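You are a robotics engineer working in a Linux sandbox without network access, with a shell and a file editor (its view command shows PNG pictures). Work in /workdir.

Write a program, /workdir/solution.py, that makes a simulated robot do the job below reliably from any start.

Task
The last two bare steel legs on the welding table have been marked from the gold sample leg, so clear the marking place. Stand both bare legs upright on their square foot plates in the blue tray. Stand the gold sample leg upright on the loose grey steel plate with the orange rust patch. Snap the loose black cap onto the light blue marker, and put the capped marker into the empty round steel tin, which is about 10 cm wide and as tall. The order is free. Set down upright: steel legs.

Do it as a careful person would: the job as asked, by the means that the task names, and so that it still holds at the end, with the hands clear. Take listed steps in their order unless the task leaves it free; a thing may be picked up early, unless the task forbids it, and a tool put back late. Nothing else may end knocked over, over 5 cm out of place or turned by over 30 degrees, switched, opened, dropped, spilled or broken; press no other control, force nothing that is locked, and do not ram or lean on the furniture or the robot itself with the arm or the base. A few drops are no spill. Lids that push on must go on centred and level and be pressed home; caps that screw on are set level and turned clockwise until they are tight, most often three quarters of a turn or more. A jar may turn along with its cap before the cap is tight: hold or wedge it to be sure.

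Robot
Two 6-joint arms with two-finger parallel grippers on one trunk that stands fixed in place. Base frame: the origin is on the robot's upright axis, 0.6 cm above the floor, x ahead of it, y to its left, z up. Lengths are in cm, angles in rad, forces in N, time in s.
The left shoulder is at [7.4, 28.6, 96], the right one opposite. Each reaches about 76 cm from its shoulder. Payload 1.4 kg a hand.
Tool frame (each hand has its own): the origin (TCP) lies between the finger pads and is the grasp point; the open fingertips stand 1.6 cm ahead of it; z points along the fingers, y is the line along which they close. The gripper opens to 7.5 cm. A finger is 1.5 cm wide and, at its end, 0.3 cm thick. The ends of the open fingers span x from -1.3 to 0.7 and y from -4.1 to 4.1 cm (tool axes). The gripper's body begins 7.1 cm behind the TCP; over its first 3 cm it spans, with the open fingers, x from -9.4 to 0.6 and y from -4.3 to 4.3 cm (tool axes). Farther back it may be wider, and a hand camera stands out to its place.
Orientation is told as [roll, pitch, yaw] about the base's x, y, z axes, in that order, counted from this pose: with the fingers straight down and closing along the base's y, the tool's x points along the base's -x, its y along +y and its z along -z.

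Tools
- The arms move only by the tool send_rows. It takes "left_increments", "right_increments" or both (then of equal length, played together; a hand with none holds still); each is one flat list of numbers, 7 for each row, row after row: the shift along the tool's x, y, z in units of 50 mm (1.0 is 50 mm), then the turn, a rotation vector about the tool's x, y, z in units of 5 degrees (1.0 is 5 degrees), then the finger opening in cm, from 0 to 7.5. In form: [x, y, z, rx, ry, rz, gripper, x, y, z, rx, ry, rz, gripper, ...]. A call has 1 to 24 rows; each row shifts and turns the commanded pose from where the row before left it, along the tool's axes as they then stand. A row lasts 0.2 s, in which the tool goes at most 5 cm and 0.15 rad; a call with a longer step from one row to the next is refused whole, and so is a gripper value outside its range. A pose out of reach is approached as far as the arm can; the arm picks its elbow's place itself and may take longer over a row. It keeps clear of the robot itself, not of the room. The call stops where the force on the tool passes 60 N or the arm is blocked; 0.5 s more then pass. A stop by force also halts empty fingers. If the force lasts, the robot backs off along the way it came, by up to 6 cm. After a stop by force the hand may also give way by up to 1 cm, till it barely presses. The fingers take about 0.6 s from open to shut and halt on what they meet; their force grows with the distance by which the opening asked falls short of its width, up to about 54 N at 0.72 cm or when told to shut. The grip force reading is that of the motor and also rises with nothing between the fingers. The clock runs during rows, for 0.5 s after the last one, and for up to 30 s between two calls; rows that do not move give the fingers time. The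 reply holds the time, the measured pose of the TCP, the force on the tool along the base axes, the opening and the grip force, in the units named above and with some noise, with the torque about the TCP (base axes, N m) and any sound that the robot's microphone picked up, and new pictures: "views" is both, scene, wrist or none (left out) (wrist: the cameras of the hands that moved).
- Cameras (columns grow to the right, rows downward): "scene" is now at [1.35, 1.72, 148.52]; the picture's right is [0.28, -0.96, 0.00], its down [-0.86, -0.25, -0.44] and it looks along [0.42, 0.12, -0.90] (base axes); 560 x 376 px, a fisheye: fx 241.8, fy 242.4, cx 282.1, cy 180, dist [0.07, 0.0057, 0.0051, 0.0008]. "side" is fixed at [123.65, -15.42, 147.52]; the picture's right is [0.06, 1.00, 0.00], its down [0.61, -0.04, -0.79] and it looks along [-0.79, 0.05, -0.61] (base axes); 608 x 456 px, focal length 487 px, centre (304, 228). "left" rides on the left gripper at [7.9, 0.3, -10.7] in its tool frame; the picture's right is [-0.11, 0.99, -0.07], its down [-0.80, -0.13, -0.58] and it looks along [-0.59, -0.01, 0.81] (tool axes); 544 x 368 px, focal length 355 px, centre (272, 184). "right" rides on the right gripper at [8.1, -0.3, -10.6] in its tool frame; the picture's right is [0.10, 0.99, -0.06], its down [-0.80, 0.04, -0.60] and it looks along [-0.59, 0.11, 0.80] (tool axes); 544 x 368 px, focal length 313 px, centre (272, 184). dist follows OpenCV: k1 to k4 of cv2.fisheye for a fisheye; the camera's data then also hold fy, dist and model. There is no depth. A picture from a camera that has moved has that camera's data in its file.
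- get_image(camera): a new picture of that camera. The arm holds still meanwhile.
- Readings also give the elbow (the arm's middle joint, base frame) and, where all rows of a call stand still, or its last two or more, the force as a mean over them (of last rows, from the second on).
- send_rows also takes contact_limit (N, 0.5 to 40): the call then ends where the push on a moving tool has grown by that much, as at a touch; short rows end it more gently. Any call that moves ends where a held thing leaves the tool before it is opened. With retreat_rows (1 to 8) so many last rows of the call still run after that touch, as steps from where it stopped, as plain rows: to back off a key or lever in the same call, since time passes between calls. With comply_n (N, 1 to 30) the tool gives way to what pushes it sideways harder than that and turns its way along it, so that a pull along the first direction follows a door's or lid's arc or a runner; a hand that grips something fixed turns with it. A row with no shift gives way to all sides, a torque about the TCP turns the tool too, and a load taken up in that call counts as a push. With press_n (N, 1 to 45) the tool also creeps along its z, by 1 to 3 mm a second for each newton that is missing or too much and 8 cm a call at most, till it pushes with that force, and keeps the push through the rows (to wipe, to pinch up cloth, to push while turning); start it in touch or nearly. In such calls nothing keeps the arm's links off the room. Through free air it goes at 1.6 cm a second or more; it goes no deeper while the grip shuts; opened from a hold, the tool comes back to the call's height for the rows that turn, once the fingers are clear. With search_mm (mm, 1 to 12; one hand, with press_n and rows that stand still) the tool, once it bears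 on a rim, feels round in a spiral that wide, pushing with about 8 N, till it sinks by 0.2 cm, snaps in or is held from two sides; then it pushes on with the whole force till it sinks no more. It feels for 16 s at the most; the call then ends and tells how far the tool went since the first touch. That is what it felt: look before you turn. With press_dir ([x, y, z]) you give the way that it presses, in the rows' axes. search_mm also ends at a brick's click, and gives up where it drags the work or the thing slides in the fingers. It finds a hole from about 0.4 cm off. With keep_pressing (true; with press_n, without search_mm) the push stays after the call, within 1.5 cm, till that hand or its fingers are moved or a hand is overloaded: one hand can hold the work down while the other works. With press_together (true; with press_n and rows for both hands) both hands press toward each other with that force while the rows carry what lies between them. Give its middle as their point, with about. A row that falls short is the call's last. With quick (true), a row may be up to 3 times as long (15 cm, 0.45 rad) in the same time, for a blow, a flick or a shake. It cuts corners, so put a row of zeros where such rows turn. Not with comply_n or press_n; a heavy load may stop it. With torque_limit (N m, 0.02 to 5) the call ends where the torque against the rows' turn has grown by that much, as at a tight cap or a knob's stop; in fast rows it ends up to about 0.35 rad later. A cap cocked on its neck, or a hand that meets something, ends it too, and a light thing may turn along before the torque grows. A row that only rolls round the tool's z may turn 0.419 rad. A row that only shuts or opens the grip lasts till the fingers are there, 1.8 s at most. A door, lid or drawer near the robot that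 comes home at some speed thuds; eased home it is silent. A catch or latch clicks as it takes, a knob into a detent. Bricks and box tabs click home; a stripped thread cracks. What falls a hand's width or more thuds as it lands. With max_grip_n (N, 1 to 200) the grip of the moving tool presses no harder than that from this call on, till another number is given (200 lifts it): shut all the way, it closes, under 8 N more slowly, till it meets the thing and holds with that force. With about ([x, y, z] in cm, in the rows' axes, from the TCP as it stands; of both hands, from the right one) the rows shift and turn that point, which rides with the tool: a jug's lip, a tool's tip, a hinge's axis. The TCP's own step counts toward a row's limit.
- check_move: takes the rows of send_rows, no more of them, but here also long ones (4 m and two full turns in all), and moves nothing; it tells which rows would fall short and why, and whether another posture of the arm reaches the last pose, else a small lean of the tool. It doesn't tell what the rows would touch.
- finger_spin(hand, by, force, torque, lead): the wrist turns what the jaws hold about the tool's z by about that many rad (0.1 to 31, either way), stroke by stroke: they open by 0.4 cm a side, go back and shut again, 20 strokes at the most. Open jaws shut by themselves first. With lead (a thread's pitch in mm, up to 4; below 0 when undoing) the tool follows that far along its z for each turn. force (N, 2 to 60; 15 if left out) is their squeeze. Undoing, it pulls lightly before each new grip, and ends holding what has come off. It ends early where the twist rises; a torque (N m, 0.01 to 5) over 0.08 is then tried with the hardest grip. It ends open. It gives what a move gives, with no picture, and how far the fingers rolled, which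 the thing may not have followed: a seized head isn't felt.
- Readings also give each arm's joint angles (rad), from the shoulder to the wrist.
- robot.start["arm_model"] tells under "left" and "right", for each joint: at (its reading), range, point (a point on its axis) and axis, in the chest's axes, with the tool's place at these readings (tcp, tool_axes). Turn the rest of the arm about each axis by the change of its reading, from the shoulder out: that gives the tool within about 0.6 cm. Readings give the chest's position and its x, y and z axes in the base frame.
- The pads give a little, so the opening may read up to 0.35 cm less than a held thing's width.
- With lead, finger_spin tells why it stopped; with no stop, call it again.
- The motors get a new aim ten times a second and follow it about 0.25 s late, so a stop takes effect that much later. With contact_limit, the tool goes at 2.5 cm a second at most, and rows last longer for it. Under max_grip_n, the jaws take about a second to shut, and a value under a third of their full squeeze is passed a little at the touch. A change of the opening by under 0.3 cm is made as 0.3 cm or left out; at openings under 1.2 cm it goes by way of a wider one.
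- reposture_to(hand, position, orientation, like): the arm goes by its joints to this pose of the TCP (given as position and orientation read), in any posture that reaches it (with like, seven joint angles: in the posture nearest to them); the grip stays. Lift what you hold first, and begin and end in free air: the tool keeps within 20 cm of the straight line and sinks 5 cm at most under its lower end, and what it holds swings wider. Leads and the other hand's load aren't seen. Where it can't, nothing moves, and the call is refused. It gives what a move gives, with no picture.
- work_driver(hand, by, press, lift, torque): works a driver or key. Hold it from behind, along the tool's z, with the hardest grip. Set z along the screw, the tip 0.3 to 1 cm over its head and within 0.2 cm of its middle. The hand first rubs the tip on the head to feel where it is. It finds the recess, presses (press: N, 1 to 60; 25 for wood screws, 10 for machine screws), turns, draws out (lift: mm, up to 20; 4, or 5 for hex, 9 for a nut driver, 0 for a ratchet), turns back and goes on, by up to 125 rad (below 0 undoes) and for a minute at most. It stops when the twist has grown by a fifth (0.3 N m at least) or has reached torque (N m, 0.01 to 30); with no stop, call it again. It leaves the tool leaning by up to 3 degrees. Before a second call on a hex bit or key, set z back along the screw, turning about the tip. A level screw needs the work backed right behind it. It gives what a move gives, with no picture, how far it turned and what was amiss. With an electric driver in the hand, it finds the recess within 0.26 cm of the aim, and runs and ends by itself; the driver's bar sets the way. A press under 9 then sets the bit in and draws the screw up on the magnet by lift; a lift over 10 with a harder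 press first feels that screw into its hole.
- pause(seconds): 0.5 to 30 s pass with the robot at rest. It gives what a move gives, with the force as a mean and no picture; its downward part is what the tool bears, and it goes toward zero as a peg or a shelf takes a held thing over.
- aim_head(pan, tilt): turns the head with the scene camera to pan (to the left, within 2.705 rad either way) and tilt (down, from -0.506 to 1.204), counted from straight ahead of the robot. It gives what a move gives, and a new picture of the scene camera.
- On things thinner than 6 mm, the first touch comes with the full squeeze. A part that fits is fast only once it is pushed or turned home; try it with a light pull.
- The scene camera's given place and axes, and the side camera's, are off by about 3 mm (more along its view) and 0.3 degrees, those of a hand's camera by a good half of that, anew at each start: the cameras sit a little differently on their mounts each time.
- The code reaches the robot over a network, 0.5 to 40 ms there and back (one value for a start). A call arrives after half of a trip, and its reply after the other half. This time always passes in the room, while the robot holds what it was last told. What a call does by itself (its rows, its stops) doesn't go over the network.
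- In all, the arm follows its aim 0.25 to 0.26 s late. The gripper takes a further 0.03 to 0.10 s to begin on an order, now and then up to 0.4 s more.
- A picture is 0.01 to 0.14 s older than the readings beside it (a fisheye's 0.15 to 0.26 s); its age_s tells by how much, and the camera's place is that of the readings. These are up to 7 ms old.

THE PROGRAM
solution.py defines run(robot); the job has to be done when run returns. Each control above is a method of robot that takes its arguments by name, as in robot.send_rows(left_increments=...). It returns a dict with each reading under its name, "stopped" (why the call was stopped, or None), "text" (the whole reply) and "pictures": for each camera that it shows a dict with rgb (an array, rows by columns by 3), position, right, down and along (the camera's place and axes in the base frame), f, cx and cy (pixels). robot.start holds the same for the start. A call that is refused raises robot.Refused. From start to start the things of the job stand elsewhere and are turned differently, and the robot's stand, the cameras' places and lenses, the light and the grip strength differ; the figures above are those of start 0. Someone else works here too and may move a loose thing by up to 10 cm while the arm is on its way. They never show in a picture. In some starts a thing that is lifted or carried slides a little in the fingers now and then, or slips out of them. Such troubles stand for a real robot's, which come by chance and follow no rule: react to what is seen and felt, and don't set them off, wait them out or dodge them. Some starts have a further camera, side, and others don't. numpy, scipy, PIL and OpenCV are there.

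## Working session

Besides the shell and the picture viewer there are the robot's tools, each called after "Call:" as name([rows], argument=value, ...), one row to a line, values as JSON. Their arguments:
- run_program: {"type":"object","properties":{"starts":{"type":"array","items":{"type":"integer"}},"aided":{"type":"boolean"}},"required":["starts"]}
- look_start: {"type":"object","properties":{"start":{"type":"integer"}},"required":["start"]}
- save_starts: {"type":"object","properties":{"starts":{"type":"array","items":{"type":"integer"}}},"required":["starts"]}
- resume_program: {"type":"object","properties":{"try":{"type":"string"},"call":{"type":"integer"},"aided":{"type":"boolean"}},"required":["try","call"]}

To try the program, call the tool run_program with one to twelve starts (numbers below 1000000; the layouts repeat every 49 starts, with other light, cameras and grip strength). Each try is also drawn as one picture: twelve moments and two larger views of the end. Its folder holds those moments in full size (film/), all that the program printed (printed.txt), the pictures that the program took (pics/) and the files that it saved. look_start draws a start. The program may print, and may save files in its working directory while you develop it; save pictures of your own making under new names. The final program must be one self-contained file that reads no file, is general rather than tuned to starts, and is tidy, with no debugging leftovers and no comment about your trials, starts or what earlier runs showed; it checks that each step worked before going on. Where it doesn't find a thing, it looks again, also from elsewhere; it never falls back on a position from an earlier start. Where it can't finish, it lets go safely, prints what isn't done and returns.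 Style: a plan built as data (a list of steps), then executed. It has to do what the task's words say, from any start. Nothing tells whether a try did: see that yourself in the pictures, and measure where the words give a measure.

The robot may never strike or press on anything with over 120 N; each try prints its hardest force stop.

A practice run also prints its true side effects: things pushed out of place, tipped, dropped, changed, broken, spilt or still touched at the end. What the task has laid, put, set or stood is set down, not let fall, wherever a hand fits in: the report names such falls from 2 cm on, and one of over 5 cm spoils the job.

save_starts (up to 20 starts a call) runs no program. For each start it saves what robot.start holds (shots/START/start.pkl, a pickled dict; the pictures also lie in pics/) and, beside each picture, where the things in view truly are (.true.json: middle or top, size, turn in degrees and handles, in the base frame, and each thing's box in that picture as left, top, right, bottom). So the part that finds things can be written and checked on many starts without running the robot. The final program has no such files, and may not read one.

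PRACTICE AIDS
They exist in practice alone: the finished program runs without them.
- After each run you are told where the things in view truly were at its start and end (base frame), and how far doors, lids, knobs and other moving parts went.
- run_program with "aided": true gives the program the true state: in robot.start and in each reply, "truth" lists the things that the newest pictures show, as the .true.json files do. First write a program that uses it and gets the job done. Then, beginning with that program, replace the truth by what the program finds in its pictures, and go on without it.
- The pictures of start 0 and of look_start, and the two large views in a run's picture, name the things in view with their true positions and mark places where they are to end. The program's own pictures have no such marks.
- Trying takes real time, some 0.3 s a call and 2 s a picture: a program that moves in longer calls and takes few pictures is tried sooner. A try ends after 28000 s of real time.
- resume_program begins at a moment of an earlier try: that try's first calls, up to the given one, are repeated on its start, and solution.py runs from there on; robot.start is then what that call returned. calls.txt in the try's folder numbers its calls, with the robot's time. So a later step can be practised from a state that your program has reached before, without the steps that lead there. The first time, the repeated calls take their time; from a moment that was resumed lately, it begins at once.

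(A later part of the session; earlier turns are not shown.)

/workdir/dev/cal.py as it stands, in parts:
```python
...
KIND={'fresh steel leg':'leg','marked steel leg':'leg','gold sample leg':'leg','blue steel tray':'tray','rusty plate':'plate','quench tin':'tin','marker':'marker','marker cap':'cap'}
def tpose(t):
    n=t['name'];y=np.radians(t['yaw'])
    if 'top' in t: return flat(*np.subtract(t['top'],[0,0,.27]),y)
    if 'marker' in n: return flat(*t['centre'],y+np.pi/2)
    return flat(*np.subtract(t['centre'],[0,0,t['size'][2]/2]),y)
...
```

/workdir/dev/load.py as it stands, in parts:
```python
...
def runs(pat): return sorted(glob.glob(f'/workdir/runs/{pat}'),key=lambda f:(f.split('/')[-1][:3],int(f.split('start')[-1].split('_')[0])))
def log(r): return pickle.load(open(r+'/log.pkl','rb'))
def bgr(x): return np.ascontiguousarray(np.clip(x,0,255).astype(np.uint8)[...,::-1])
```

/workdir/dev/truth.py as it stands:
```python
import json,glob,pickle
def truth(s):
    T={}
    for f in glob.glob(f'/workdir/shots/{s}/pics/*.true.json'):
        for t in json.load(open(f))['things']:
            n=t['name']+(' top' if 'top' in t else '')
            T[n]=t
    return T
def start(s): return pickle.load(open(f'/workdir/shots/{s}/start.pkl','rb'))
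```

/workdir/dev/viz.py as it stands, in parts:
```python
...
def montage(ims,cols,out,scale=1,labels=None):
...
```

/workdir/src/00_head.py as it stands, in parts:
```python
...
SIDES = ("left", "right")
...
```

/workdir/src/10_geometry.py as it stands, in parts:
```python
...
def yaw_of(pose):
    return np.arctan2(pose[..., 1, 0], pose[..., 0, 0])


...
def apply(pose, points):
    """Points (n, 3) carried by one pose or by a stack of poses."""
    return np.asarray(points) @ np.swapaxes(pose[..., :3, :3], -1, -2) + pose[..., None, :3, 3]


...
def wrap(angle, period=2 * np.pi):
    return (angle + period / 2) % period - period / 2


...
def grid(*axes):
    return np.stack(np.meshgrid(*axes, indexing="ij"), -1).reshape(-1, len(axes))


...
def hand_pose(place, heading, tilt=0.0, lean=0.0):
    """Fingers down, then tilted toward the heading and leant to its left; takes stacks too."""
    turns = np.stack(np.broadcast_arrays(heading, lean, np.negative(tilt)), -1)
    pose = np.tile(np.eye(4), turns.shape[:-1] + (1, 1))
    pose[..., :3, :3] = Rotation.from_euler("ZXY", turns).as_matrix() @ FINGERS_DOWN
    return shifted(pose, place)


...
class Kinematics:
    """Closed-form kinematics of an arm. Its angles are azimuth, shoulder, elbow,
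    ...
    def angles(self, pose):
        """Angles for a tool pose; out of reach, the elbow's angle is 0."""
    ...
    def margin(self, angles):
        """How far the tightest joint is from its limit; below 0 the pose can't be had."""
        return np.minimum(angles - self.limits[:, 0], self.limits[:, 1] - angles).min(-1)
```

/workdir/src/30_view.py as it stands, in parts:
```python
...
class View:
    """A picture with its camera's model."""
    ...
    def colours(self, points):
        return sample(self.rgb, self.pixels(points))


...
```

```bash
cd /workdir && cat dev/load.py dev/cal.py exp/bot2.py exp/e3.py dev/viz.py
```

```text
import glob,sys,pickle,time,json,os
sys.path.insert(0,'/workdir/dev')
for _f in sorted(glob.glob('/workdir/src/*.py')): exec(compile(open(_f).read(),_f,'exec'))
from viz import montage
from truth import truth,start
np.set_printoptions(precision=2,suppress=True,linewidth=200)
def jac(K,a):
    M=K.pose(a);o=[]
    for i in range(6):
        b=a.copy();b[i]+=1e-4;N=K.pose(b)
        o.append(np.r_[(N-M)[:3,3]/100,turn_vector(N[:3,:3]@M[:3,:3].T)]/1e-4)
    return np.array(o).T
def runs(pat): return sorted(glob.glob(f'/workdir/runs/{pat}'),key=lambda f:(f.split('/')[-1][:3],int(f.split('start')[-1].split('_')[0])))
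def log(r): return pickle.load(open(r+'/log.pkl','rb'))
def bgr(x): return np.ascontiguousarray(np.clip(x,0,255).astype(np.uint8)[...,::-1])
exec(open('/workdir/dev/load.py').read())
KIND={'fresh steel leg':'leg','marked steel leg':'leg','gold sample leg':'leg','blue steel tray':'tray','rusty plate':'plate','quench tin':'tin','marker':'marker','marker cap':'cap'}
def tpose(t):
    n=t['name'];y=np.radians(t['yaw'])
    if 'top' in t: return flat(*np.subtract(t['top'],[0,0,.27]),y)
    if 'marker' in n: return flat(*t['centre'],y+np.pi/2)
    return flat(*np.subtract(t['centre'],[0,0,t['size'][2]/2]),y)
def white(rgb):
    l=np.log(rgb+12);return np.dstack([l.mean(-1),2.5*(l[...,0]-l[...,1]),1.5*(l[...,2]-l[...,:2].mean(-1))])
def mask(v,tool,gap):
    m=np.full(v.rgb.shape[:2],255,np.uint8)
    g=gap/2
    F=np.array([(.7,0,1.7),(-.8,0,1.7),(.7,.4,1.7),(1,1.1,-2),(1.3,3.2,-4.5),(1.3,3.2,-6.6),(1.3,0,-6.6),(-9.4,0,-5.3),(-9.4,3,-5.3),(-9.4,0,-6.6)])+(0,g,0)
    for P in [F,F*(1,-1,1),grid((-9.4,.6),(-4.4,4.4),(-6.6,-9))]:
        cv2.fillConvexPoly(m,cv2.convexHull(v.pixels(apply(tool,P)).astype(np.int32)),0)
    m[:1]=m[-1:]=0;m[:,:1]=m[:,-1:]=0
    return cv2.erode(m,np.ones((9,9))).astype(np.float32)/255
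def outl(TH,eye):
    o=[]
    for n,M in TH.items():
        e=OUTLINES[KIND[n]](apply(inv(M),[eye])[0]);e=apply(M,e)
        S=[s.at(N) for m,N in TH.items() if m!=n for s in {'leg':LEG_SOLIDS[:3],'tray':TRAY_SOLIDS,'tin':TIN_SOLIDS}.get(KIND[m],[])]+[SHELF]
        o.append(unhidden(e,S,eye))
    return np.vstack(o)
def resp(W,m,N=16,L=15):
    G=cv2.GaussianBlur(W,(0,0),1.2);gx=cv2.Sobel(G,-1,1,0)/8;gy=cv2.Sobel(G,-1,0,1)/8;o=[]
    for a in np.arange(N)*np.pi/N:
        c,s=np.cos(a),np.sin(a);y,x=np.mgrid[-L//2+1:L//2+1,-L//2+1:L//2+1]
        k=np.exp(-.5*((x*c+y*s)/(L/3.5))**2-.5*((y*c-x*s)/.6)**2);k/=k.sum()
        o.append(norm(cv2.filter2D((gy*c-gx*s).astype(np.float32),-1,k.astype(np.float32)),axis=-1))
    o=np.array(o);o=o**2/(o**2+.025**2)*m
    return np.array([cv2.GaussianBlur(cv2.dilate(x,np.ones((3,3))),(0,0),1.5)-cv2.GaussianBlur(x,(0,0),9) for x in o])*m
def look(R,v,C,E):
    u=v.pixels(E,C);d=u[:,1]-u[:,0];c=np.round(u.mean(1)).astype(int)
    b=np.round(np.arctan2(d[:,1],d[:,0])/np.pi*len(R)).astype(int)%len(R)
    return R[b,np.clip(c[:,1],0,R.shape[1]-1),np.clip(c[:,0],0,R.shape[2]-1)]
def measure(v,W,m,C,E,R):
    u=v.pixels(E,C);d=u[:,1]-u[:,0];n=unit(d)@[[0,1],[-1,0]]
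    off=span(R+1,.5);pts=u[:,None,0]+np.linspace(.1,.9,7)[:,None]*d[:,None]
    ok=(sample(m,pts).min(1)>.9)&(norm(d,axis=1)>3)
    pr=sample(W,pts[:,:,None]+off[:,None]*n[:,None,None]).mean(1)
    g=norm(ndimage.gaussian_filter1d(pr,1.4,1,order=1),axis=-1)*2
    pk=(g[:,1:-1]>=g[:,2:])&(g[:,1:-1]>g[:,:-2]);st=g[:,1:-1]/(g[:,1:-1]+.04)
    i=np.argmax(pk*st*np.exp(-.5*(off[1:-1]/(R*.7))**2),1);r=np.arange(len(i))
    a,b,c=g[r,i],g[r,i+1],g[r,i+2]
    sh=off[i+1]+.25*np.clip((a-c)/np.minimum(a-2*b+c,-1e-9),-1,1)
    P=E.mean(1);J=np.stack([dot(v.pixels(P+e*.01,C)-v.pixels(P,C),n)/.01 for e in np.eye(3)],1)
    return P,J,sh,ok*pk[r,i]*b**2/(b**2+.02**2),u,n
def fitcam(v,tool,TH):
    W=white(v.rgb);m=mask(v,tool,7.5) if tool is not None else np.ones(W.shape[:2],np.float32)
    o=tool[:3,3] if tool is not None else v.pose[:3,3]
    def cam(x): return frame(o+x[:3],turn(x[3:]))@frame(-o)@v.pose
    x=np.zeros(6)
    if tool is not None:
        R=resp(W,m);E=outl(TH,v.pose[:3,3]);u=v.pixels(E.mean(1));E=E[(abs(u-v.centre)<v.centre+50).all(1)]
        if len(E)<20: return None
        G=np.radians(grid(span(7,1),span(7,1),span(6,1.5)))@tool[:3,:3].T
        x[3:]=G[np.argmax([look(R,v,cam(np.r_[0,0,0,g]),E).sum() for g in G])]
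    pr=np.diag(1/np.r_[[.5]*3,[.08]*3]**2)
    for R in ([10,10,7,7,5,5,3,3,2,2] if tool is not None else [3,3,2,2,1.5,1.5]):
        C=cam(x);P,J,sh,w,u,n=measure(v,W,m,C,outl(TH,C[:3,3]),R)
        A=-np.c_[J,np.cross(P-o-x[:3],J)];d=np.zeros(6)
        for it in range(4):
            ww=w/(1+((sh-A@d)/(R*.35))**2)**(1 if it<2 else 2)
            H=A.T@(A*ww[:,None])/(R/2)**2+pr;d=np.linalg.solve(H,A.T@(ww*sh)/(R/2)**2-pr@x)
        x=x+d
    im=bgr(v.rgb);im[m<.5]//=2
    for uu,a in zip(u,ww): 
        if abs(uu).max()<2000: cv2.line(im,*[tuple(q) for q in np.round(uu*16).astype(int)],(0,255,0) if a>.3 else (0,0,255),1,cv2.LINE_AA,4)
    return x,H,ww.sum(),(w>0).sum(),im,cam(x)
if __name__=='__main__':
    D=[];o=[]
    for r in runs(sys.argv[1]):
        L=log(r);s=int(r.split('start')[-1]);TH={t['name']:tpose(t) for t in truth(s%49).values() if t['name'] in KIND}
        for i,(n,k,x) in enumerate(L):
            for t in x.get('truth') or []:
                if t['name'] in KIND: TH[t['name']]=tpose(t)
            for c,p in x.get('pictures',{}).items():
                if c not in SIDES: continue
                tool=read_pose(x,c);f=fitcam(View(p),tool,TH)
                if f is None: continue
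                D.append(dict(run=r,s=s,i=i,side=c,tool=tool,x=f[0],H=f[1],good=f[2],n=f[3],C=f[5],TH=dict(TH)));o.append(f[4])
    pickle.dump(D,open('tmp/cal.pkl','wb'));montage(o[2::11][:12],4,'tmp/m.jpg',.85)

import pickle,time
np.set_printoptions(precision=2,suppress=True,linewidth=200)
class Bot:
    def __init__(s,robot):
        s.r=robot;s.last=robot.start;s.log=[('start',{},robot.start)]
        s.kin={h:Kinematics(robot.start,h) for h in SIDES}
        s.cmd={h:read_pose(s.last,h) for h in SIDES}; s.grip={h:7.5 for h in SIDES}
        s.truth={};s.note(robot.start)
    def note(s,r):
        for t in r.get('truth',[]) or []:
            if 'centre' in t or t['name'] not in s.truth: s.truth[t['name']]=t
    def call(s,n,**k):
        r=getattr(s.r,n)(**k);s.log.append((n,dict(k,cmd={h:s.cmd[h].copy() for h in s.cmd}),r));s.note(r)
        s.last={**s.last,**r}
        if r.get('stopped'): print('STOP',r['stopped'])
        return r
    def pose(s,h): return read_pose(s.last,h)
    def q(s,h): return s.kin[h].angles(s.pose(h))
    def rows(s,h,path):
        out=[]
        for G in path:
            D=inv(s.cmd[h])@G;s.cmd[h]=G
            out+=list(D[:3,3]/5)+list(turn_vector(D[:3,:3])/np.radians(5))+[s.grip[h]]
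        return [float(x) for x in out]
    def send(s,paths,views=None,**k):
        n=len(next(iter(paths.values())))
        for i in range(0,n,24):
            kk=dict(k)
            if views and i+24>=n: kk['views']=views
            r=s.call('send_rows',**{h+'_increments':s.rows(h,p[i:i+24]) for h,p in paths.items()},**kk)
            if r['stopped']: break
        return r
    def line(s,h,G,step=3,still=0,**k): return s.send({h:list(straight(s.cmd[h],G,step))+[G]*still},**k)
    def joint(s,h,G,still=0,**k):
        K=s.kin[h];q0=K.angles(s.cmd[h]);q1=K.angles(G)
        if K.margin(q1)<.02: print('unreachable',h,G[:3,3]);return None
        for n in range(1,100):
            P=K.pose(np.linspace(q0,q1,n+1))
            if all(apart(a,b)[0]<4 and apart(a,b)[1]<.13 for a,b in zip(P,P[1:])): break
        return s.send({h:list(P[1:])+[P[-1]]*still},**k)
    def show(s,h,tag=''):
        A=s.pose(h);C=s.cmd[h]
        print(tag,h,'t',s.last['time'],'at',A[:3,3],'err',A[:3,3]-C[:3,3],(1000*(s.q(h)-s.kin[h].angles(C))).round(),'F',s.last[h+'_force'],'gap',s.last[h+'_finger_gap'])
    def save(s): pickle.dump(s.log,open('log.pkl','wb'))
def run(robot):
    b=Bot(robot)
    try: go(b)
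    finally: b.save()
def solids(b,h):
    S=list(TRUNK)
    for n,t in b.truth.items():
        if 'size' not in t: continue
        if 'top' in t: c=np.add(t['top'],[0,0,1.7]);sz=[30,24,4]
        else: c=t['centre'];sz=t['size']
        if 'marker' in n: continue
        S.append(Solid(flat(*c,np.radians(t['yaw'])),np.array(sz)/2))
    o='left' if h=='right' else 'right'
    B=np.vstack([link_balls(b.kin[o],b.q(o)),carried(b.pose(o),np.array([(-4,0,-6,9),(0,0,-1,5),(8,0,-12,4),(-4,0,-15,5.)]))])
    return S+[Solid(frame(x[:3]),np.full(3,x[3]),x[3]) for x in B]
def goto(b,h,G,z,**k):
    P=Space(b.kin[h],solids(b,h),z).route(b.cmd[h],G,3)
    if P is None: print('no route');return
    b.send({h:list(P[1:-1][1::2])+[P[-1]]*2},**k)
def park(b,h,az):
    K=b.kin[h];return hand_pose(K.base+[27*np.cos(az),27*np.sin(az),5],az,.25)
def look(b,h,c,z,rng,dist):
    K=b.kin[h];N=400
    az=np.arctan2(*(c-K.base)[1::-1])
    P=hand_pose(np.zeros(3),az+rng.normal(size=N)*.6,rng.uniform(-.3,.7,N),rng.normal(size=N)*.12)
    a=np.radians(rng.uniform(20,32,N));d=rng.uniform(*dist,N)
    t=np.c_[7.9-d*np.sin(a),rng.normal(size=N),-10.7+d*np.cos(a)]
    P=shifted(P,c-np.einsum('nij,nj->ni',P[:,:3,:3],t))
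    ok=Space(K,solids(b,h),z).room(P)>2.5
    if ok.any(): goto(b,h,P[ok][0],z,views='wrist')
    else: print('no look',h,c)
def go(b):
    t=b.truth;z=t['marker']['centre'][2]-.65;rng=np.random.default_rng(int(abs(b.last['left_position'][0])*100))
    C={n:np.array(v.get('centre',v.get('top'))) for n,v in t.items() if 'size' in v}
    c=C['blue steel tray'];pan=np.arctan2(c[1],c[0])
    goto(b,'left',park(b,'left',1.5),z);goto(b,'right',park(b,'right',-1.7 if pan>-.4 else -2.4),z)
    b.call('aim_head',pan=0.,tilt=.95)
    b.call('aim_head',pan=float(pan)+.3,tilt=.9)
    b.call('aim_head',pan=float(pan)-.3,tilt=.9)
    for h in SIDES:
        for n,dist in [('marked steel leg',(25,36)),('quench tin',(22,34)),('marker cap',(15,24)),('blue steel tray',(30,42)),('marker',(18,30)),('rusty plate',(24,36)),('fresh steel leg',(25,36)),('gold sample leg',(25,42))]:
            if n not in C or norm((C[n]-b.kin[h].base)[:2])>(80 if 'leg' in n or 'tray' in n else 60): continue
            if h=='left' and n in('rusty plate','fresh steel leg','gold sample leg'): continue
            c=C[n].copy()
            if 'leg' in n: c[2]-=5
            look(b,h,c,z,rng,dist)
        if h=='left': goto(b,h,park(b,h,1.5),z)
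import cv2,numpy as np,glob,sys
def montage(ims,cols,out,scale=1,labels=None):
    h=max(i.shape[0] for i in ims);w=max(i.shape[1] for i in ims)
    rows=(len(ims)+cols-1)//cols
    M=np.zeros((rows*h,cols*w,3),np.uint8)
    for k,i in enumerate(ims):
        if i.ndim==2: i=cv2.cvtColor(i,cv2.COLOR_GRAY2BGR)
        y,x=k//cols*h,k%cols*w
        M[y:y+i.shape[0],x:x+i.shape[1]]=i
    if scale!=1: M=cv2.resize(M,None,fx=scale,fy=scale,interpolation=cv2.INTER_AREA if scale<1 else cv2.INTER_CUBIC)
    if labels:
        for k,l in enumerate(labels):
            p=(int(k%cols*w*scale)+3,int(k//cols*h*scale)+13)
            cv2.putText(M,str(l),p,0,.45,(0,0,0),3);cv2.putText(M,str(l),p,0,.45,(0,255,255),1)
    cv2.imwrite(out,M,[cv2.IMWRITE_JPEG_QUALITY,93])
if __name__=='__main__':
    fs=sys.argv[3:]
    montage([cv2.imread(f) for f in fs],int(sys.argv[1]),'/workdir/tmp/m.jpg',float(sys.argv[2]),[f.split('/')[-1][:-4] for f in fs])
```

```bash
cd /workdir && cat dev/cal2.py dev/zoom.py dev/truth.py dev/geo.py; ls runs runs/006_start0 runs/006_start0/pics; cat shots/0/pics/*scene.true.json | head -c 2500
```

```text
exec(open('/workdir/dev/load.py').read())
D=pickle.load(open('tmp/cal.pkl','rb'))
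def skew(v): return np.cross(np.eye(3),v)
def basis(K,tool,kind):
    a=K.angles(tool);J=jac(K,a);J[:3]*=100;R=tool[:3,:3];Z=np.zeros((3,3))
    mount=np.block([[R,Z],[Z,R]]);B=[mount];S=[[.15]*3+[.004]*3]
    if 'joint' in kind: B+=[J];S+=[[.03,.04,.05,.06,.05,.05]]
    if 'tool' in kind: B+=[mount];S+=[[.4]*3+[.05]*3]
    if 'tshift' in kind: B+=[mount[:,:3]];S+=[[1.]*3]
    if 'base' in kind: B+=[np.eye(6)];S+=[[.4]*3+[.05]*3]
    if 'bshift' in kind: B+=[np.eye(6)[:,:3]];S+=[[1.]*3]
    if 'rotj' in kind: B+=[J*np.r_[0,0,0,1,1,1][:,None]];S+=[[.03,.04,.05,.06,.05,.05]];B+=[J];S+=[[.007]*6]
    if 'grav' in kind:
        p=K.chain(a)[0];c=apply(tool,[(-4,0,-12)])[0];out=np.r_[np.cos(a[0]),np.sin(a[0]),0]
        t=[((c-p[0])+.8*(p[2]-p[0])+1.5*(p[1]-p[0]))@out/100,((c-p[1])+.8*(p[2]-p[1]))@out/60,(c-p[2])@out/15]
        B+=[J[:,1:4]*t];S+=[[.02]*3]
    return np.hstack(B),np.concatenate(S)
for kind in ['tool','base','joint','joint grav','joint tshift','joint bshift','rotj','rotj grav']:
    E=[];C=[]
    for key in sorted({(d['s'],d['side']) for d in D}):
        G=[d for d in D if (d['s'],d['side'])==key and d['good']>.42*d['n'] and d['good']>25]
        if len(G)<4: continue
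        K=Kinematics(start(key[0]),key[1]);Bs=[basis(K,d['tool'],kind) for d in G]
        W=[inv(inv(d['H'])+np.diag(np.r_[[.1]*3,[.003]*3]**2)) for d in G]
        def solve(I):
            w=np.ones(len(G))
            for it in range(4):
                H=np.diag(1/Bs[0][1]**2)+sum(w[i]*Bs[i][0].T@W[i]@Bs[i][0] for i in I)
                p=np.linalg.solve(H,sum(w[i]*Bs[i][0].T@W[i]@G[i]['x'] for i in I))
                r=[d['x']-b[0]@p for d,b in zip(G,Bs)];w=[1/(1+e@m@e/20) for e,m in zip(r,W)]
            return p,r
        if kind=='joint': print(key,np.degrees(solve(range(len(G)))[0][6:]).round(1))
        for i in range(len(G)):
            r=solve([j for j in range(len(G)) if j!=i])[1][i];E.append(r);C.append(r@W[i]@r)
    E=np.array(E);print(kind,'LOO med',np.median(abs(E[:,:3]),0),np.degrees(np.median(abs(E[:,3:]),0)),np.percentile(C,[50,80]))
import sys; sys.path.insert(0,'/workdir/dev')
from cal import *
D=pickle.load(open('tmp/cal.pkl','rb'))
o=[]
for name,cnt in [('fresh steel leg',2),('marked steel leg',2),('gold sample leg',2),('blue steel tray',2),('quench tin',1),('marker',1),('marker cap',2)]:
    c=[]
    for d in D:
        if d['good']<.45*d['n']: continue
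        p=log(d['run'])[d['i']][2]['pictures'][d['side']];v=View(p);M=d['TH'][name]
        u=v.pixels(outl({name:M},d['C'][:3,3]).reshape(-1,3),d['C'])
        if len(u)<10 or sample(mask(v,d['tool'],7.5),u).mean()<(.6 if 'tray' in name else .9): continue
        c.append((cv2.contourArea(cv2.convexHull(u.astype(np.float32))),d,p,u))
    for _,d,p,u in sorted(c,key=lambda x:-x[0])[:cnt]:
        v=View(p);W=white(v.rgb);m=mask(v,d['tool'],7.5);C=d['C'];TH={name:d['TH'][name]};oo=TH[name][:3,3]
        for R in [5,4,3,3,2,2]:
            P,J,sh,w,u,n=measure(v,W,m,C,outl(TH,C[:3,3]),R);A=-np.c_[J,np.cross(P-oo,J)];x=np.zeros(6)
            for it in range(3):
                ww=w/(1+((sh-A@x)/(R*.4))**2);x=np.linalg.solve(A.T@(A*ww[:,None])+np.diag([10]*3+[1e4]*3),A.T@(ww*sh))
            C=frame(oo+x[:3],turn(x[3:]))@frame(-oo)@C
        uu=np.clip(u.reshape(-1,2),0,(543,367))
        if 'leg' in name: uu=u[P[:,2]<oo[2]+3].reshape(-1,2)
        lo,hi=uu.min(0),uu.max(0);S=460/((hi-lo).max()+16);A=np.array([[S,0,0],[0,S,0.]]);A[:,2]=230-S*(lo+hi)/2
        im=cv2.warpAffine(bgr(v.rgb),A,(460,460),flags=cv2.INTER_CUBIC)
        for q in np.vstack([u.reshape(-1,2),u.mean(1)]): cv2.circle(im,tuple(np.round(q*S+A[:,2]).astype(int)),1,(0,255,0),-1)
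        o.append(im)
montage(o,4,'tmp/m.jpg')
import json,glob,pickle
def truth(s):
    T={}
    for f in glob.glob(f'/workdir/shots/{s}/pics/*.true.json'):
        for t in json.load(open(f))['things']:
            n=t['name']+(' top' if 'top' in t else '')
            T[n]=t
    return T
def start(s): return pickle.load(open(f'/workdir/shots/{s}/start.pkl','rb'))
import sys; sys.path.insert(0,'/workdir/exp'); sys.path.insert(0,'/workdir/dev')
from base import *
from viz import montage
def campose(p): 
    u,_,v=np.linalg.svd(np.c_[p['right'],p['down'],p['along']]); return T(u@v,p['position'])
def proj(p,X,C=None):
    C=campose(p) if C is None else C
    Y=(np.asarray(X,float)-C[:3,3])@C[:3,:3]
    if p.get('model')=='fisheye':
        r=np.hypot(Y[...,0],Y[...,1]);th=np.arctan2(r,Y[...,2]);k=p['dist']
        d=th*(1+k[0]*th**2+k[1]*th**4+k[2]*th**6+k[3]*th**8)/np.maximum(r,1e-9)
    else: d=1/Y[...,2]
    return np.stack([p['cx']+p['f']*Y[...,0]*d,p['cy']+p.get('fy',p['f'])*Y[...,1]*d],-1)-.5
def box(lo,hi):
    E=[]
    for a in range(3):
        b,c=(a+1)%3,(a+2)%3
        for u in(lo,hi):
            for v in(lo,hi):
                p=np.zeros(3);p[b]=u[b];p[c]=v[c];q=p.copy();p[a]=lo[a];q[a]=hi[a];E.append([p,q])
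    return E
def draw(im,p,E,M,S,col=(0,255,0),C=None):
    for a,b in E:
        X=np.linspace(a,b,8)@M[:3,:3].T+M[:3,3]
        u=(proj(p,X,C)+.5)*S-.5
        if np.abs(u).max()<1e5: cv2.polylines(im,[np.round(u*16).astype(np.int32)],False,col,1,cv2.LINE_AA,4)
def big(p,S): return cv2.resize(p['rgb'][...,::-1],None,fx=S,fy=S,interpolation=cv2.INTER_CUBIC)
LEG=box([-4.8,-4.8,1.8],[-3.2,-3.2,17.8])+box([-4.8,-4.8,.2],[4.8,-3.2,1.8])+box([-4.8,-4.8,.2],[-3.2,4.8,1.8])+box([-4.8,-4.8,0],[4.2,4.2,.2])
def circ(r,z,n=24): 
    a=np.linspace(0,2*np.pi,n+1);P=np.c_[r*np.cos(a),r*np.sin(a),0*a+z];return list(zip(P,P[1:]))
def drawtruth(im,p,tr,S,C=None):
    for t in tr:
        if 'centre' not in t or 'size' not in t: continue
        c=np.array(t['centre']);R=rv([0,0,np.radians(t['yaw'])]);s=np.array(t['size'])
        if 'leg' in t['name']: draw(im,p,LEG,T(R,c-[0,0,8.9]),S,C=C)
        elif 'tin' in t['name']: draw(im,p,circ(5,5)+circ(5,-5),T(R,c),S,C=C)
        else: draw(im,p,box(-s/2,s/2),T(R@rv([-np.radians(t['tilt']),0,0]),c),S,C=C)
runs:
004_start0
005_start3
005_start4
006_start0
006_start1
006_start11
006_start2
006_start27
006_start3
006_start4
006_start5
006_start6
006_start7
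006_start8
006_start9

runs/006_start0:
calls.txt
film
film.png
log.pkl
pics
printed.txt
solution.py

runs/006_start0/pics:
000_left.json
000_left.png
000_right.json
000_right.png
000_scene.json
000_scene.png
000_side.json
000_side.png
004_scene.json
004_scene.png
005_scene.json
005_scene.png
006_scene.json
006_scene.png
007_left.json
007_left.png
009_left.json
009_left.png
010_left.json
010_left.png
012_left.json
012_left.png
017_right.json
017_right.png
018_right.json
018_right.png
020_right.json
020_right.png
021_right.json
021_right.png
023_right.json
023_right.png
024_right.json
024_right.png
025_right.json
025_right.png
027_right.json
027_right.png
{"time_s": 0.0, "things": [{"name": "fresh steel leg", "centre": [57.6, -26.6, 80.3], "size": [9.6, 9.6, 17.8], "yaw": 63.0, "tilt": 0, "foot_top_z": [71.4, 89.2], "box": [376, 131, 427, 177]}, {"name": "blue steel tray", "top": [60.6, 0.9, 71.7], "size": [27.0, 21.0], "yaw": 171.0}, {"name": "marked steel leg", "centre": [56.8, 22.5, 80.3], "size": [9.6, 9.6, 17.8], "yaw": 179.0, "tilt": 0, "foot_top_z": [71.4, 89.2], "box": [254, 117, 284, 144]}, {"name": "gold sample leg", "centre": [75.5, -34.0, 80.3], "size": [9.6, 9.6, 17.8], "yaw": -34.0, "tilt": 0, "foot_top_z": [71.4, 89.2], "box": [392, 111, 433, 146]}, {"name": "rusty plate", "centre": [36.8, -28.0, 71.7], "size": [15.0, 11.0, 0.5], "yaw": 10.0, "tilt": 0, "foot_top_z": [71.4, 71.9], "box": [374, 190, 407, 235]}, {"name": "marker", "centre": [45.9, -15.1, 72.1], "size": [1.3, 1.3, 12.6], "yaw": -89.0, "tilt": 90, "foot_top_z": [71.3, 72.9], "box": [356, 167, 362, 196]}, {"name": "quench tin", "centre": [28.2, 14.0, 76.4], "size": [10.0, 10.0, 10.0], "yaw": 45.0, "tilt": 0, "foot_top_z": [71.4, 81.4], "box": [250, 177, 283, 218]}, {"name": "marker cap", "centre":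 [37.6, -6.5, 72.1], "size": [1.7, 1.5, 4.6], "yaw": -86.0, "tilt": 90, "foot_top_z": [71.1, 73.1], "box": [330, 187, 335, 200]}, {"name": "blue steel tray", "centre": [60.6, 0.9, 73.4], "size": [30.0, 24.0, 4.0], "yaw": 171.0, "tilt": 0, "foot_top_z": [71.4, 75.4], "box": [297, 110, 365, 179]}]}
```

View /workdir/start0/pics/000_scene.png

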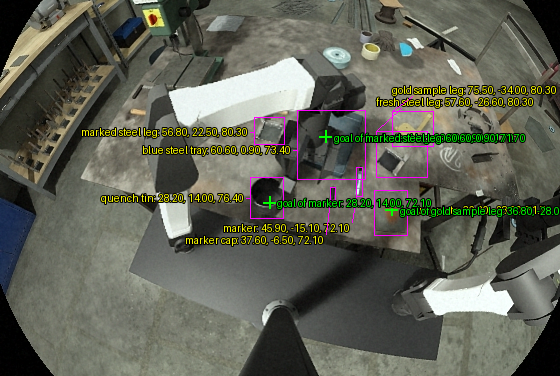

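View /workdir/start0/pics/000_side.png

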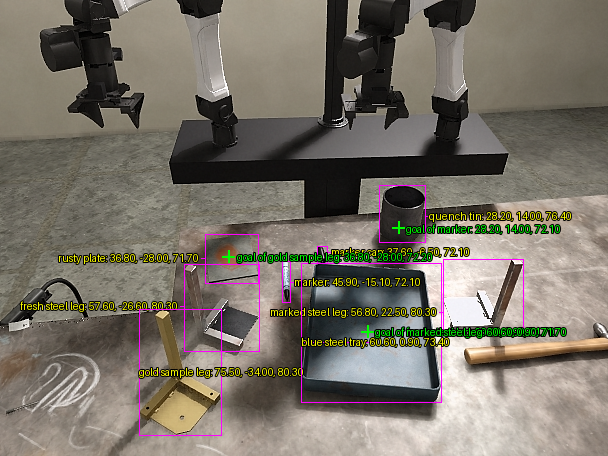

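```bash
cd /workdir && cat > tmp/a.py <<'E'
exec(open('/workdir/dev/load.py').read())
o=[];lab=[]
for r in runs('006*'):
    L=log(r);P=[x['pictures']['scene'] for n,k,x in L if n=='aim_head']
    v=View(P[0]);s=int(r.split('start')[-1])
    G=grid(np.arange(95,-5,-.25),np.arange(60,-70,-.25)-(35 if s in(11,27) else 0),[72.]).reshape(400,520,3)
    o.append(bgr(v.colours(G)));lab.append(s)
montage(o,3,'tmp/m.jpg',1,lab)
E
python3 tmp/a.py
```

```text
(no output)
```

View /workdir/tmp/m.jpg

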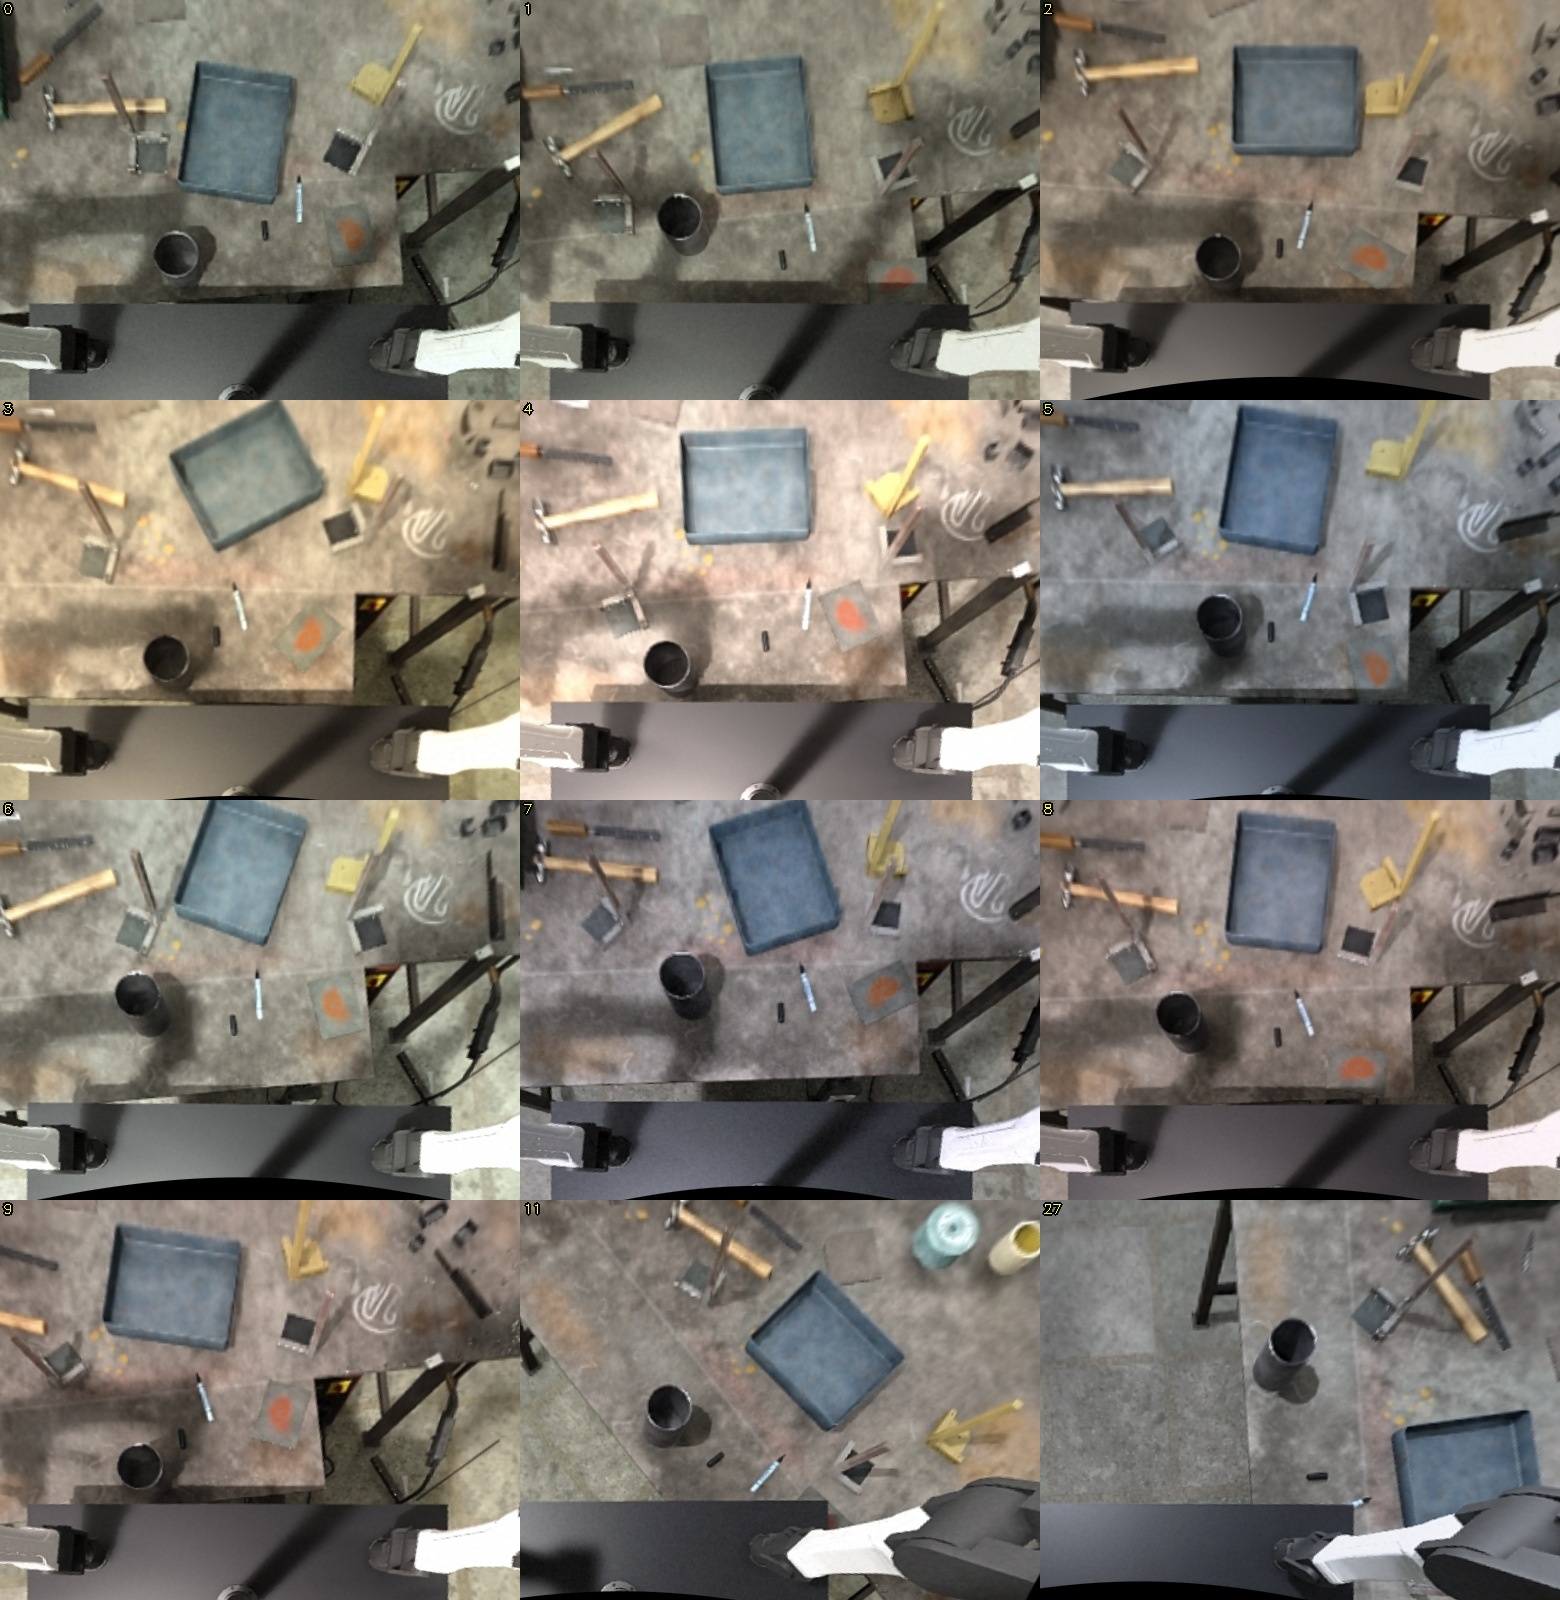

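```bash
cd /workdir && cat > tmp/a.py <<'E'
import sys; sys.path.insert(0,'/workdir/dev')
from cal import *
S0=start(0);K={h:Kinematics(S0,h) for h in SIDES}
print(K['right'].limits.T)
for s in range(49):
    T=truth(s);TH={t['name']:tpose(t) for t in T.values() if t['name'] in KIND};o=[]
    for n in ['gold sample leg','fresh steel leg','marked steel leg']:
        if n not in TH: o.append('   ?');continue
        M=TH[n];p=apply(M,[POST])[0];h='left' if 'marked' in n and s not in(11,27,41,43) else 'right'
        d=p-K[h].base;az=np.arctan2(d[1],d[0]);off=wrap(yaw_of(M)-az,np.pi/2)
        G=grid(yaw_of(M)+np.arange(4)*np.pi/2,np.radians(np.arange(0,91,5)))
        P=hand_pose(p+[0,0,15.5],G[:,0],G[:,1]);ok=K[h].margin(K[h].angles(P))>.1
        o.append('%3.0f %3.0f t%3s'%(norm(d[:2]),np.degrees(off),'%.0f'%np.degrees(G[ok,1].min()) if ok.any() else 'XXX'))
    tr=TH['blue steel tray'][:3,3]
    print(s,' | '.join(o),'| tray L %.0f R %.0f'%tuple(norm((tr-K[h].base)[:2]) for h in SIDES),'plate',TH['rusty plate'][:2,3] if 'rusty plate' in TH else '', 'tin', TH['quench tin'][:2,3] if 'quench tin' in TH else '')
E
python3 tmp/a.py
```

```text
[[-2.58 -1.54  0.15 -1.3  -1.54 -2.06]
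 [ 3.02  2.06  2.81  1.78  1.54  2.06]]
0  64 -29 t 50 |  53 -25 t 20 |  55   3 t 20 | tray L 62 R 63 plate [ 36.8 -28. ] tin [28.2 14. ]
1  69  21 t 55 |  41  22 t  0 |  39  -1 t  0 | tray L 64 R 64 plate [ 25.1 -34.7] tin [36.2 17.9]
2  61   1 t 35 |  43 -19 t  0 |  47 -39 t  0 | tray L 70 R 67 plate [ 30.1 -22.2] tin [27.  13.7]
3  66 -21 t 50 |  54  21 t 20 |  51 -14 t 15 | tray L 75 R 73 plate [ 36.1 -17. ] tin [27.  15.8]
4  59  38 t 35 |  47   7 t  0 |  39  19 t  0 | tray L 69 R 72 plate [ 40.1 -21.9] tin [24.9 20.4]
5  69 -11 t 55 |  42  -5 t  0 |  48  32 t  5 | tray L 72 R 72 plate [ 27.6 -23.6] tin [35.6 12.7]
6  66 -12 t 50 |  59  14 t 30 |  59 -14 t 30 | tray L 76 R 76 plate [ 43.9 -23.8] tin [40.8 22.5]
7  70  -5 t 60 |  55 -14 t 25 |  57  43 t 35 | tray L 74 R 72 plate [ 46.  -29.9] tin [44.3 17.3]
8  66  28 t 55 |  49 -24 t  0 |  55  23 t 20 | tray L 74 R 73 plate [ 27.9 -19.9] tin [37.3 22. ]
9  71   1 t 60 |  52 -31 t 15 |  44  20 t  0 | tray L 66 R 79 plate [ 41.1 -10.9] tin [25.1 21.3]
10  72 -18 t 70 |  53   6 t 20 |  46 -43 t  0 | tray L 69 R 71 plate [ 28.3 -22.5] tin [39.  25.9]
11  55  23 t 25 |  30  13 t  0 |  63 -39 t 50 | tray L 94 R 53 plate [ 14.  -49.8] tin [ 37.6 -11.1]
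12  67 -42 t 65 |  44 -16 t  0 |  49  30 t  5 | tray L 65 R 79 plate [30.6 -8.3] tin [38.4 25. ]
13  66  -1 t 50 |  51  33 t 15 |  51  39 t 15 | tray L 64 R 73 plate [ 22.6 -21.4] tin [40.3 11.6]
14  58  18 t 30 |  42 -23 t  0 |  45  35 t  0 | tray L 68 R 72 plate [ 21.6 -19.9] tin [43.5  9.9]
15  70   2 t 60 |  46 -41 t  0 |  40 -10 t  0 | tray L 63 R 73 plate [ 24.7 -21.4] tin [35.5 18.3]
16  64  -9 t 45 |  46   1 t  0 |  55  -8 t 20 | tray L 65 R 68 plate [ 38.2 -13. ] tin [42.5 26.6]
17  63 -11 t 40 |  47  -6 t  0 |  56 -39 t 30 | tray L 75 R 66 plate [ 39.2 -25.3] tin [34.8 19.6]
18  72  17 t 65 |  55 -21 t 25 |  42  -6 t  0 | tray L 64 R 67 plate [ 29.  -22.9] tin [31.6  9.7]
19  68   8 t 55 |  53 -23 t 20 |  48  35 t  5 | tray L 66 R 67 plate [ 28.4 -21.6] tin [34.2 10.8]
20  77 -44 tXXX |  40  43 t  0 |  47 -44 t  5 | tray L 63 R 70 plate [ 32.3 -24.2] tin [37.2 23.9]
21  59 -37 t 35 |  38 -42 t  0 |  38  38 t  0 | tray L 67 R 64 plate [ 26.  -29.3] tin [28.2 16.9]
22  62 -43 t 50 |  42 -18 t  0 |  53  22 t 20 | tray L 66 R 74 plate [ 34.2 -26.3] tin [38.6 18.4]
23  70 -39 t 75 |  45 -39 t  0 |  40  45 t  0 | tray L 67 R 72 plate [ 32.7 -17.2] tin [40.8 16.7]
24  73 -22 t 75 |  59  -5 t 30 |  44  15 t  0 | tray L 69 R 64 plate [ 25.5 -24.6] tin [26.8 10.3]
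25  63 -26 t 45 |  41  33 t  0 |  38  26 t  0 | tray L 66 R 72 plate [ 22.7 -22.3] tin [38.2 18.3]
26  71  -8 t 65 |  53  22 t 20 |  41  37 t  0 | tray L 62 R 72 plate [ 28.3 -14.9] tin [23.2 21.3]
27  63   4 t 40 |  36  36 t  0 |  68 -13 t 55 | tray L 109 R 52 plate [  5.2 -46.6] tin [ 51.7 -32.2]
28  77 -10 tXXX |  47  32 t  0 |  45  35 t  0 | tray L 69 R 79 plate [ 42.3 -25.9] tin [29.6 15.1]
29  64  44 t 55 |  54   5 t 20 |  41 -13 t  0 | tray L 66 R 68 plate [ 30.2 -22.4] tin [31.8 13.5]
30  73  33 t 80 |  48 -12 t  0 |  41 -41 t  0 | tray L 69 R 70 plate [ 37.4 -26.6] tin [29.8  9.1]
31  65 -37 t 55 |  45 -17 t  0 |  45  36 t  0 | tray L 71 R 69 plate [ 31.6 -19.2] tin [27.2 18.8]
32  68  40 t 70 |  43 -41 t  0 |  40 -25 t  0 | tray L 61 R 67 plate [ 28. -28.] tin [40.8  7.5]
33  74  15 t 75 |  55  15 t 20 |  53   0 t 20 | tray L 85 R 76 plate [ 35.5 -22.4] tin [34.6 14.1]
34  71 -42 t 80 |  61  41 t 45 |  50  30 t 10 | tray L 70 R 68 plate [ 41.7 -24.8] tin [32.7 16.9]
35  66 -31 t 55 |  46 -29 t  0 |  54  -4 t 20 | tray L 71 R 66 plate [ 41.  -36.2] tin [27.  10.4]
36  69 -31 t 65 |  53  13 t 15 |  52  -1 t 15 | tray L 65 R 65 plate [ 27.5 -22.6] tin [27.1 16.7]
37  72   5 t 65 |  47 -42 t  5 |  57  36 t 30 | tray L 65 R 68 plate [ 40.2 -29.7] tin [43.  14.1]
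38  57   1 t 30 |  42   9 t  0 |  55 -16 t 25 | tray L 71 R 78 plate [27.3 -7.1] tin [43.1 17.1]
39  62  39 t 45 |  45 -41 t  0 |  48  -5 t  0 | tray L 68 R 64 plate [ 28.7 -26.7] tin [42.9 24.5]
40  58 -39 t 35 |  39 -37 t  0 |  46  32 t  0 | tray L 70 R 63 plate [ 32.4 -16.4] tin [37.3 26.8]
41  44  -2 t  0 |  33  12 t  0 |  70  27 t 65 | tray L 94 R 57 plate [ 18.2 -35.2] tin [45.7 -6.8]
42  69  -7 t 55 |  40  14 t  0 |  55  -3 t 25 | tray L 68 R 65 plate [ 33.5 -24.9] tin [41.5 24.9]
43  60 -27 t 35 |  32  22 t  0 |  69  36 t 70 | tray L 94 R 56 plate [ 18.7 -34.9] tin [37.  -5.5]
44  72  -8 t 65 |  49 -36 t 10 |  50 -24 t  0 | tray L 69 R 71 plate [ 31.9 -13.3] tin [33.8 23.7]
45  68 -29 t 60 |  53  -0 t 15 |  47  42 t  0 | tray L 79 R 74 plate [ 33.  -26.2] tin [26.7 17.4]
46  69  -9 t 55 |  48  10 t  0 |  40  -6 t  0 | tray L 65 R 80 plate [ 30.4 -15.7] tin [23.9 21.2]
47  45 -14 t  0 |  53  28 t 15 |  52  22 t 15 | tray L 67 R 68 plate [ 31.3 -26.3] tin [42.9 11. ]
48  72  10 t 65 |  48  18 t  0 |  53  -4 t 20 | tray L 71 R 79 plate [ 30.6 -12.8] tin [49.9 21.6]
```

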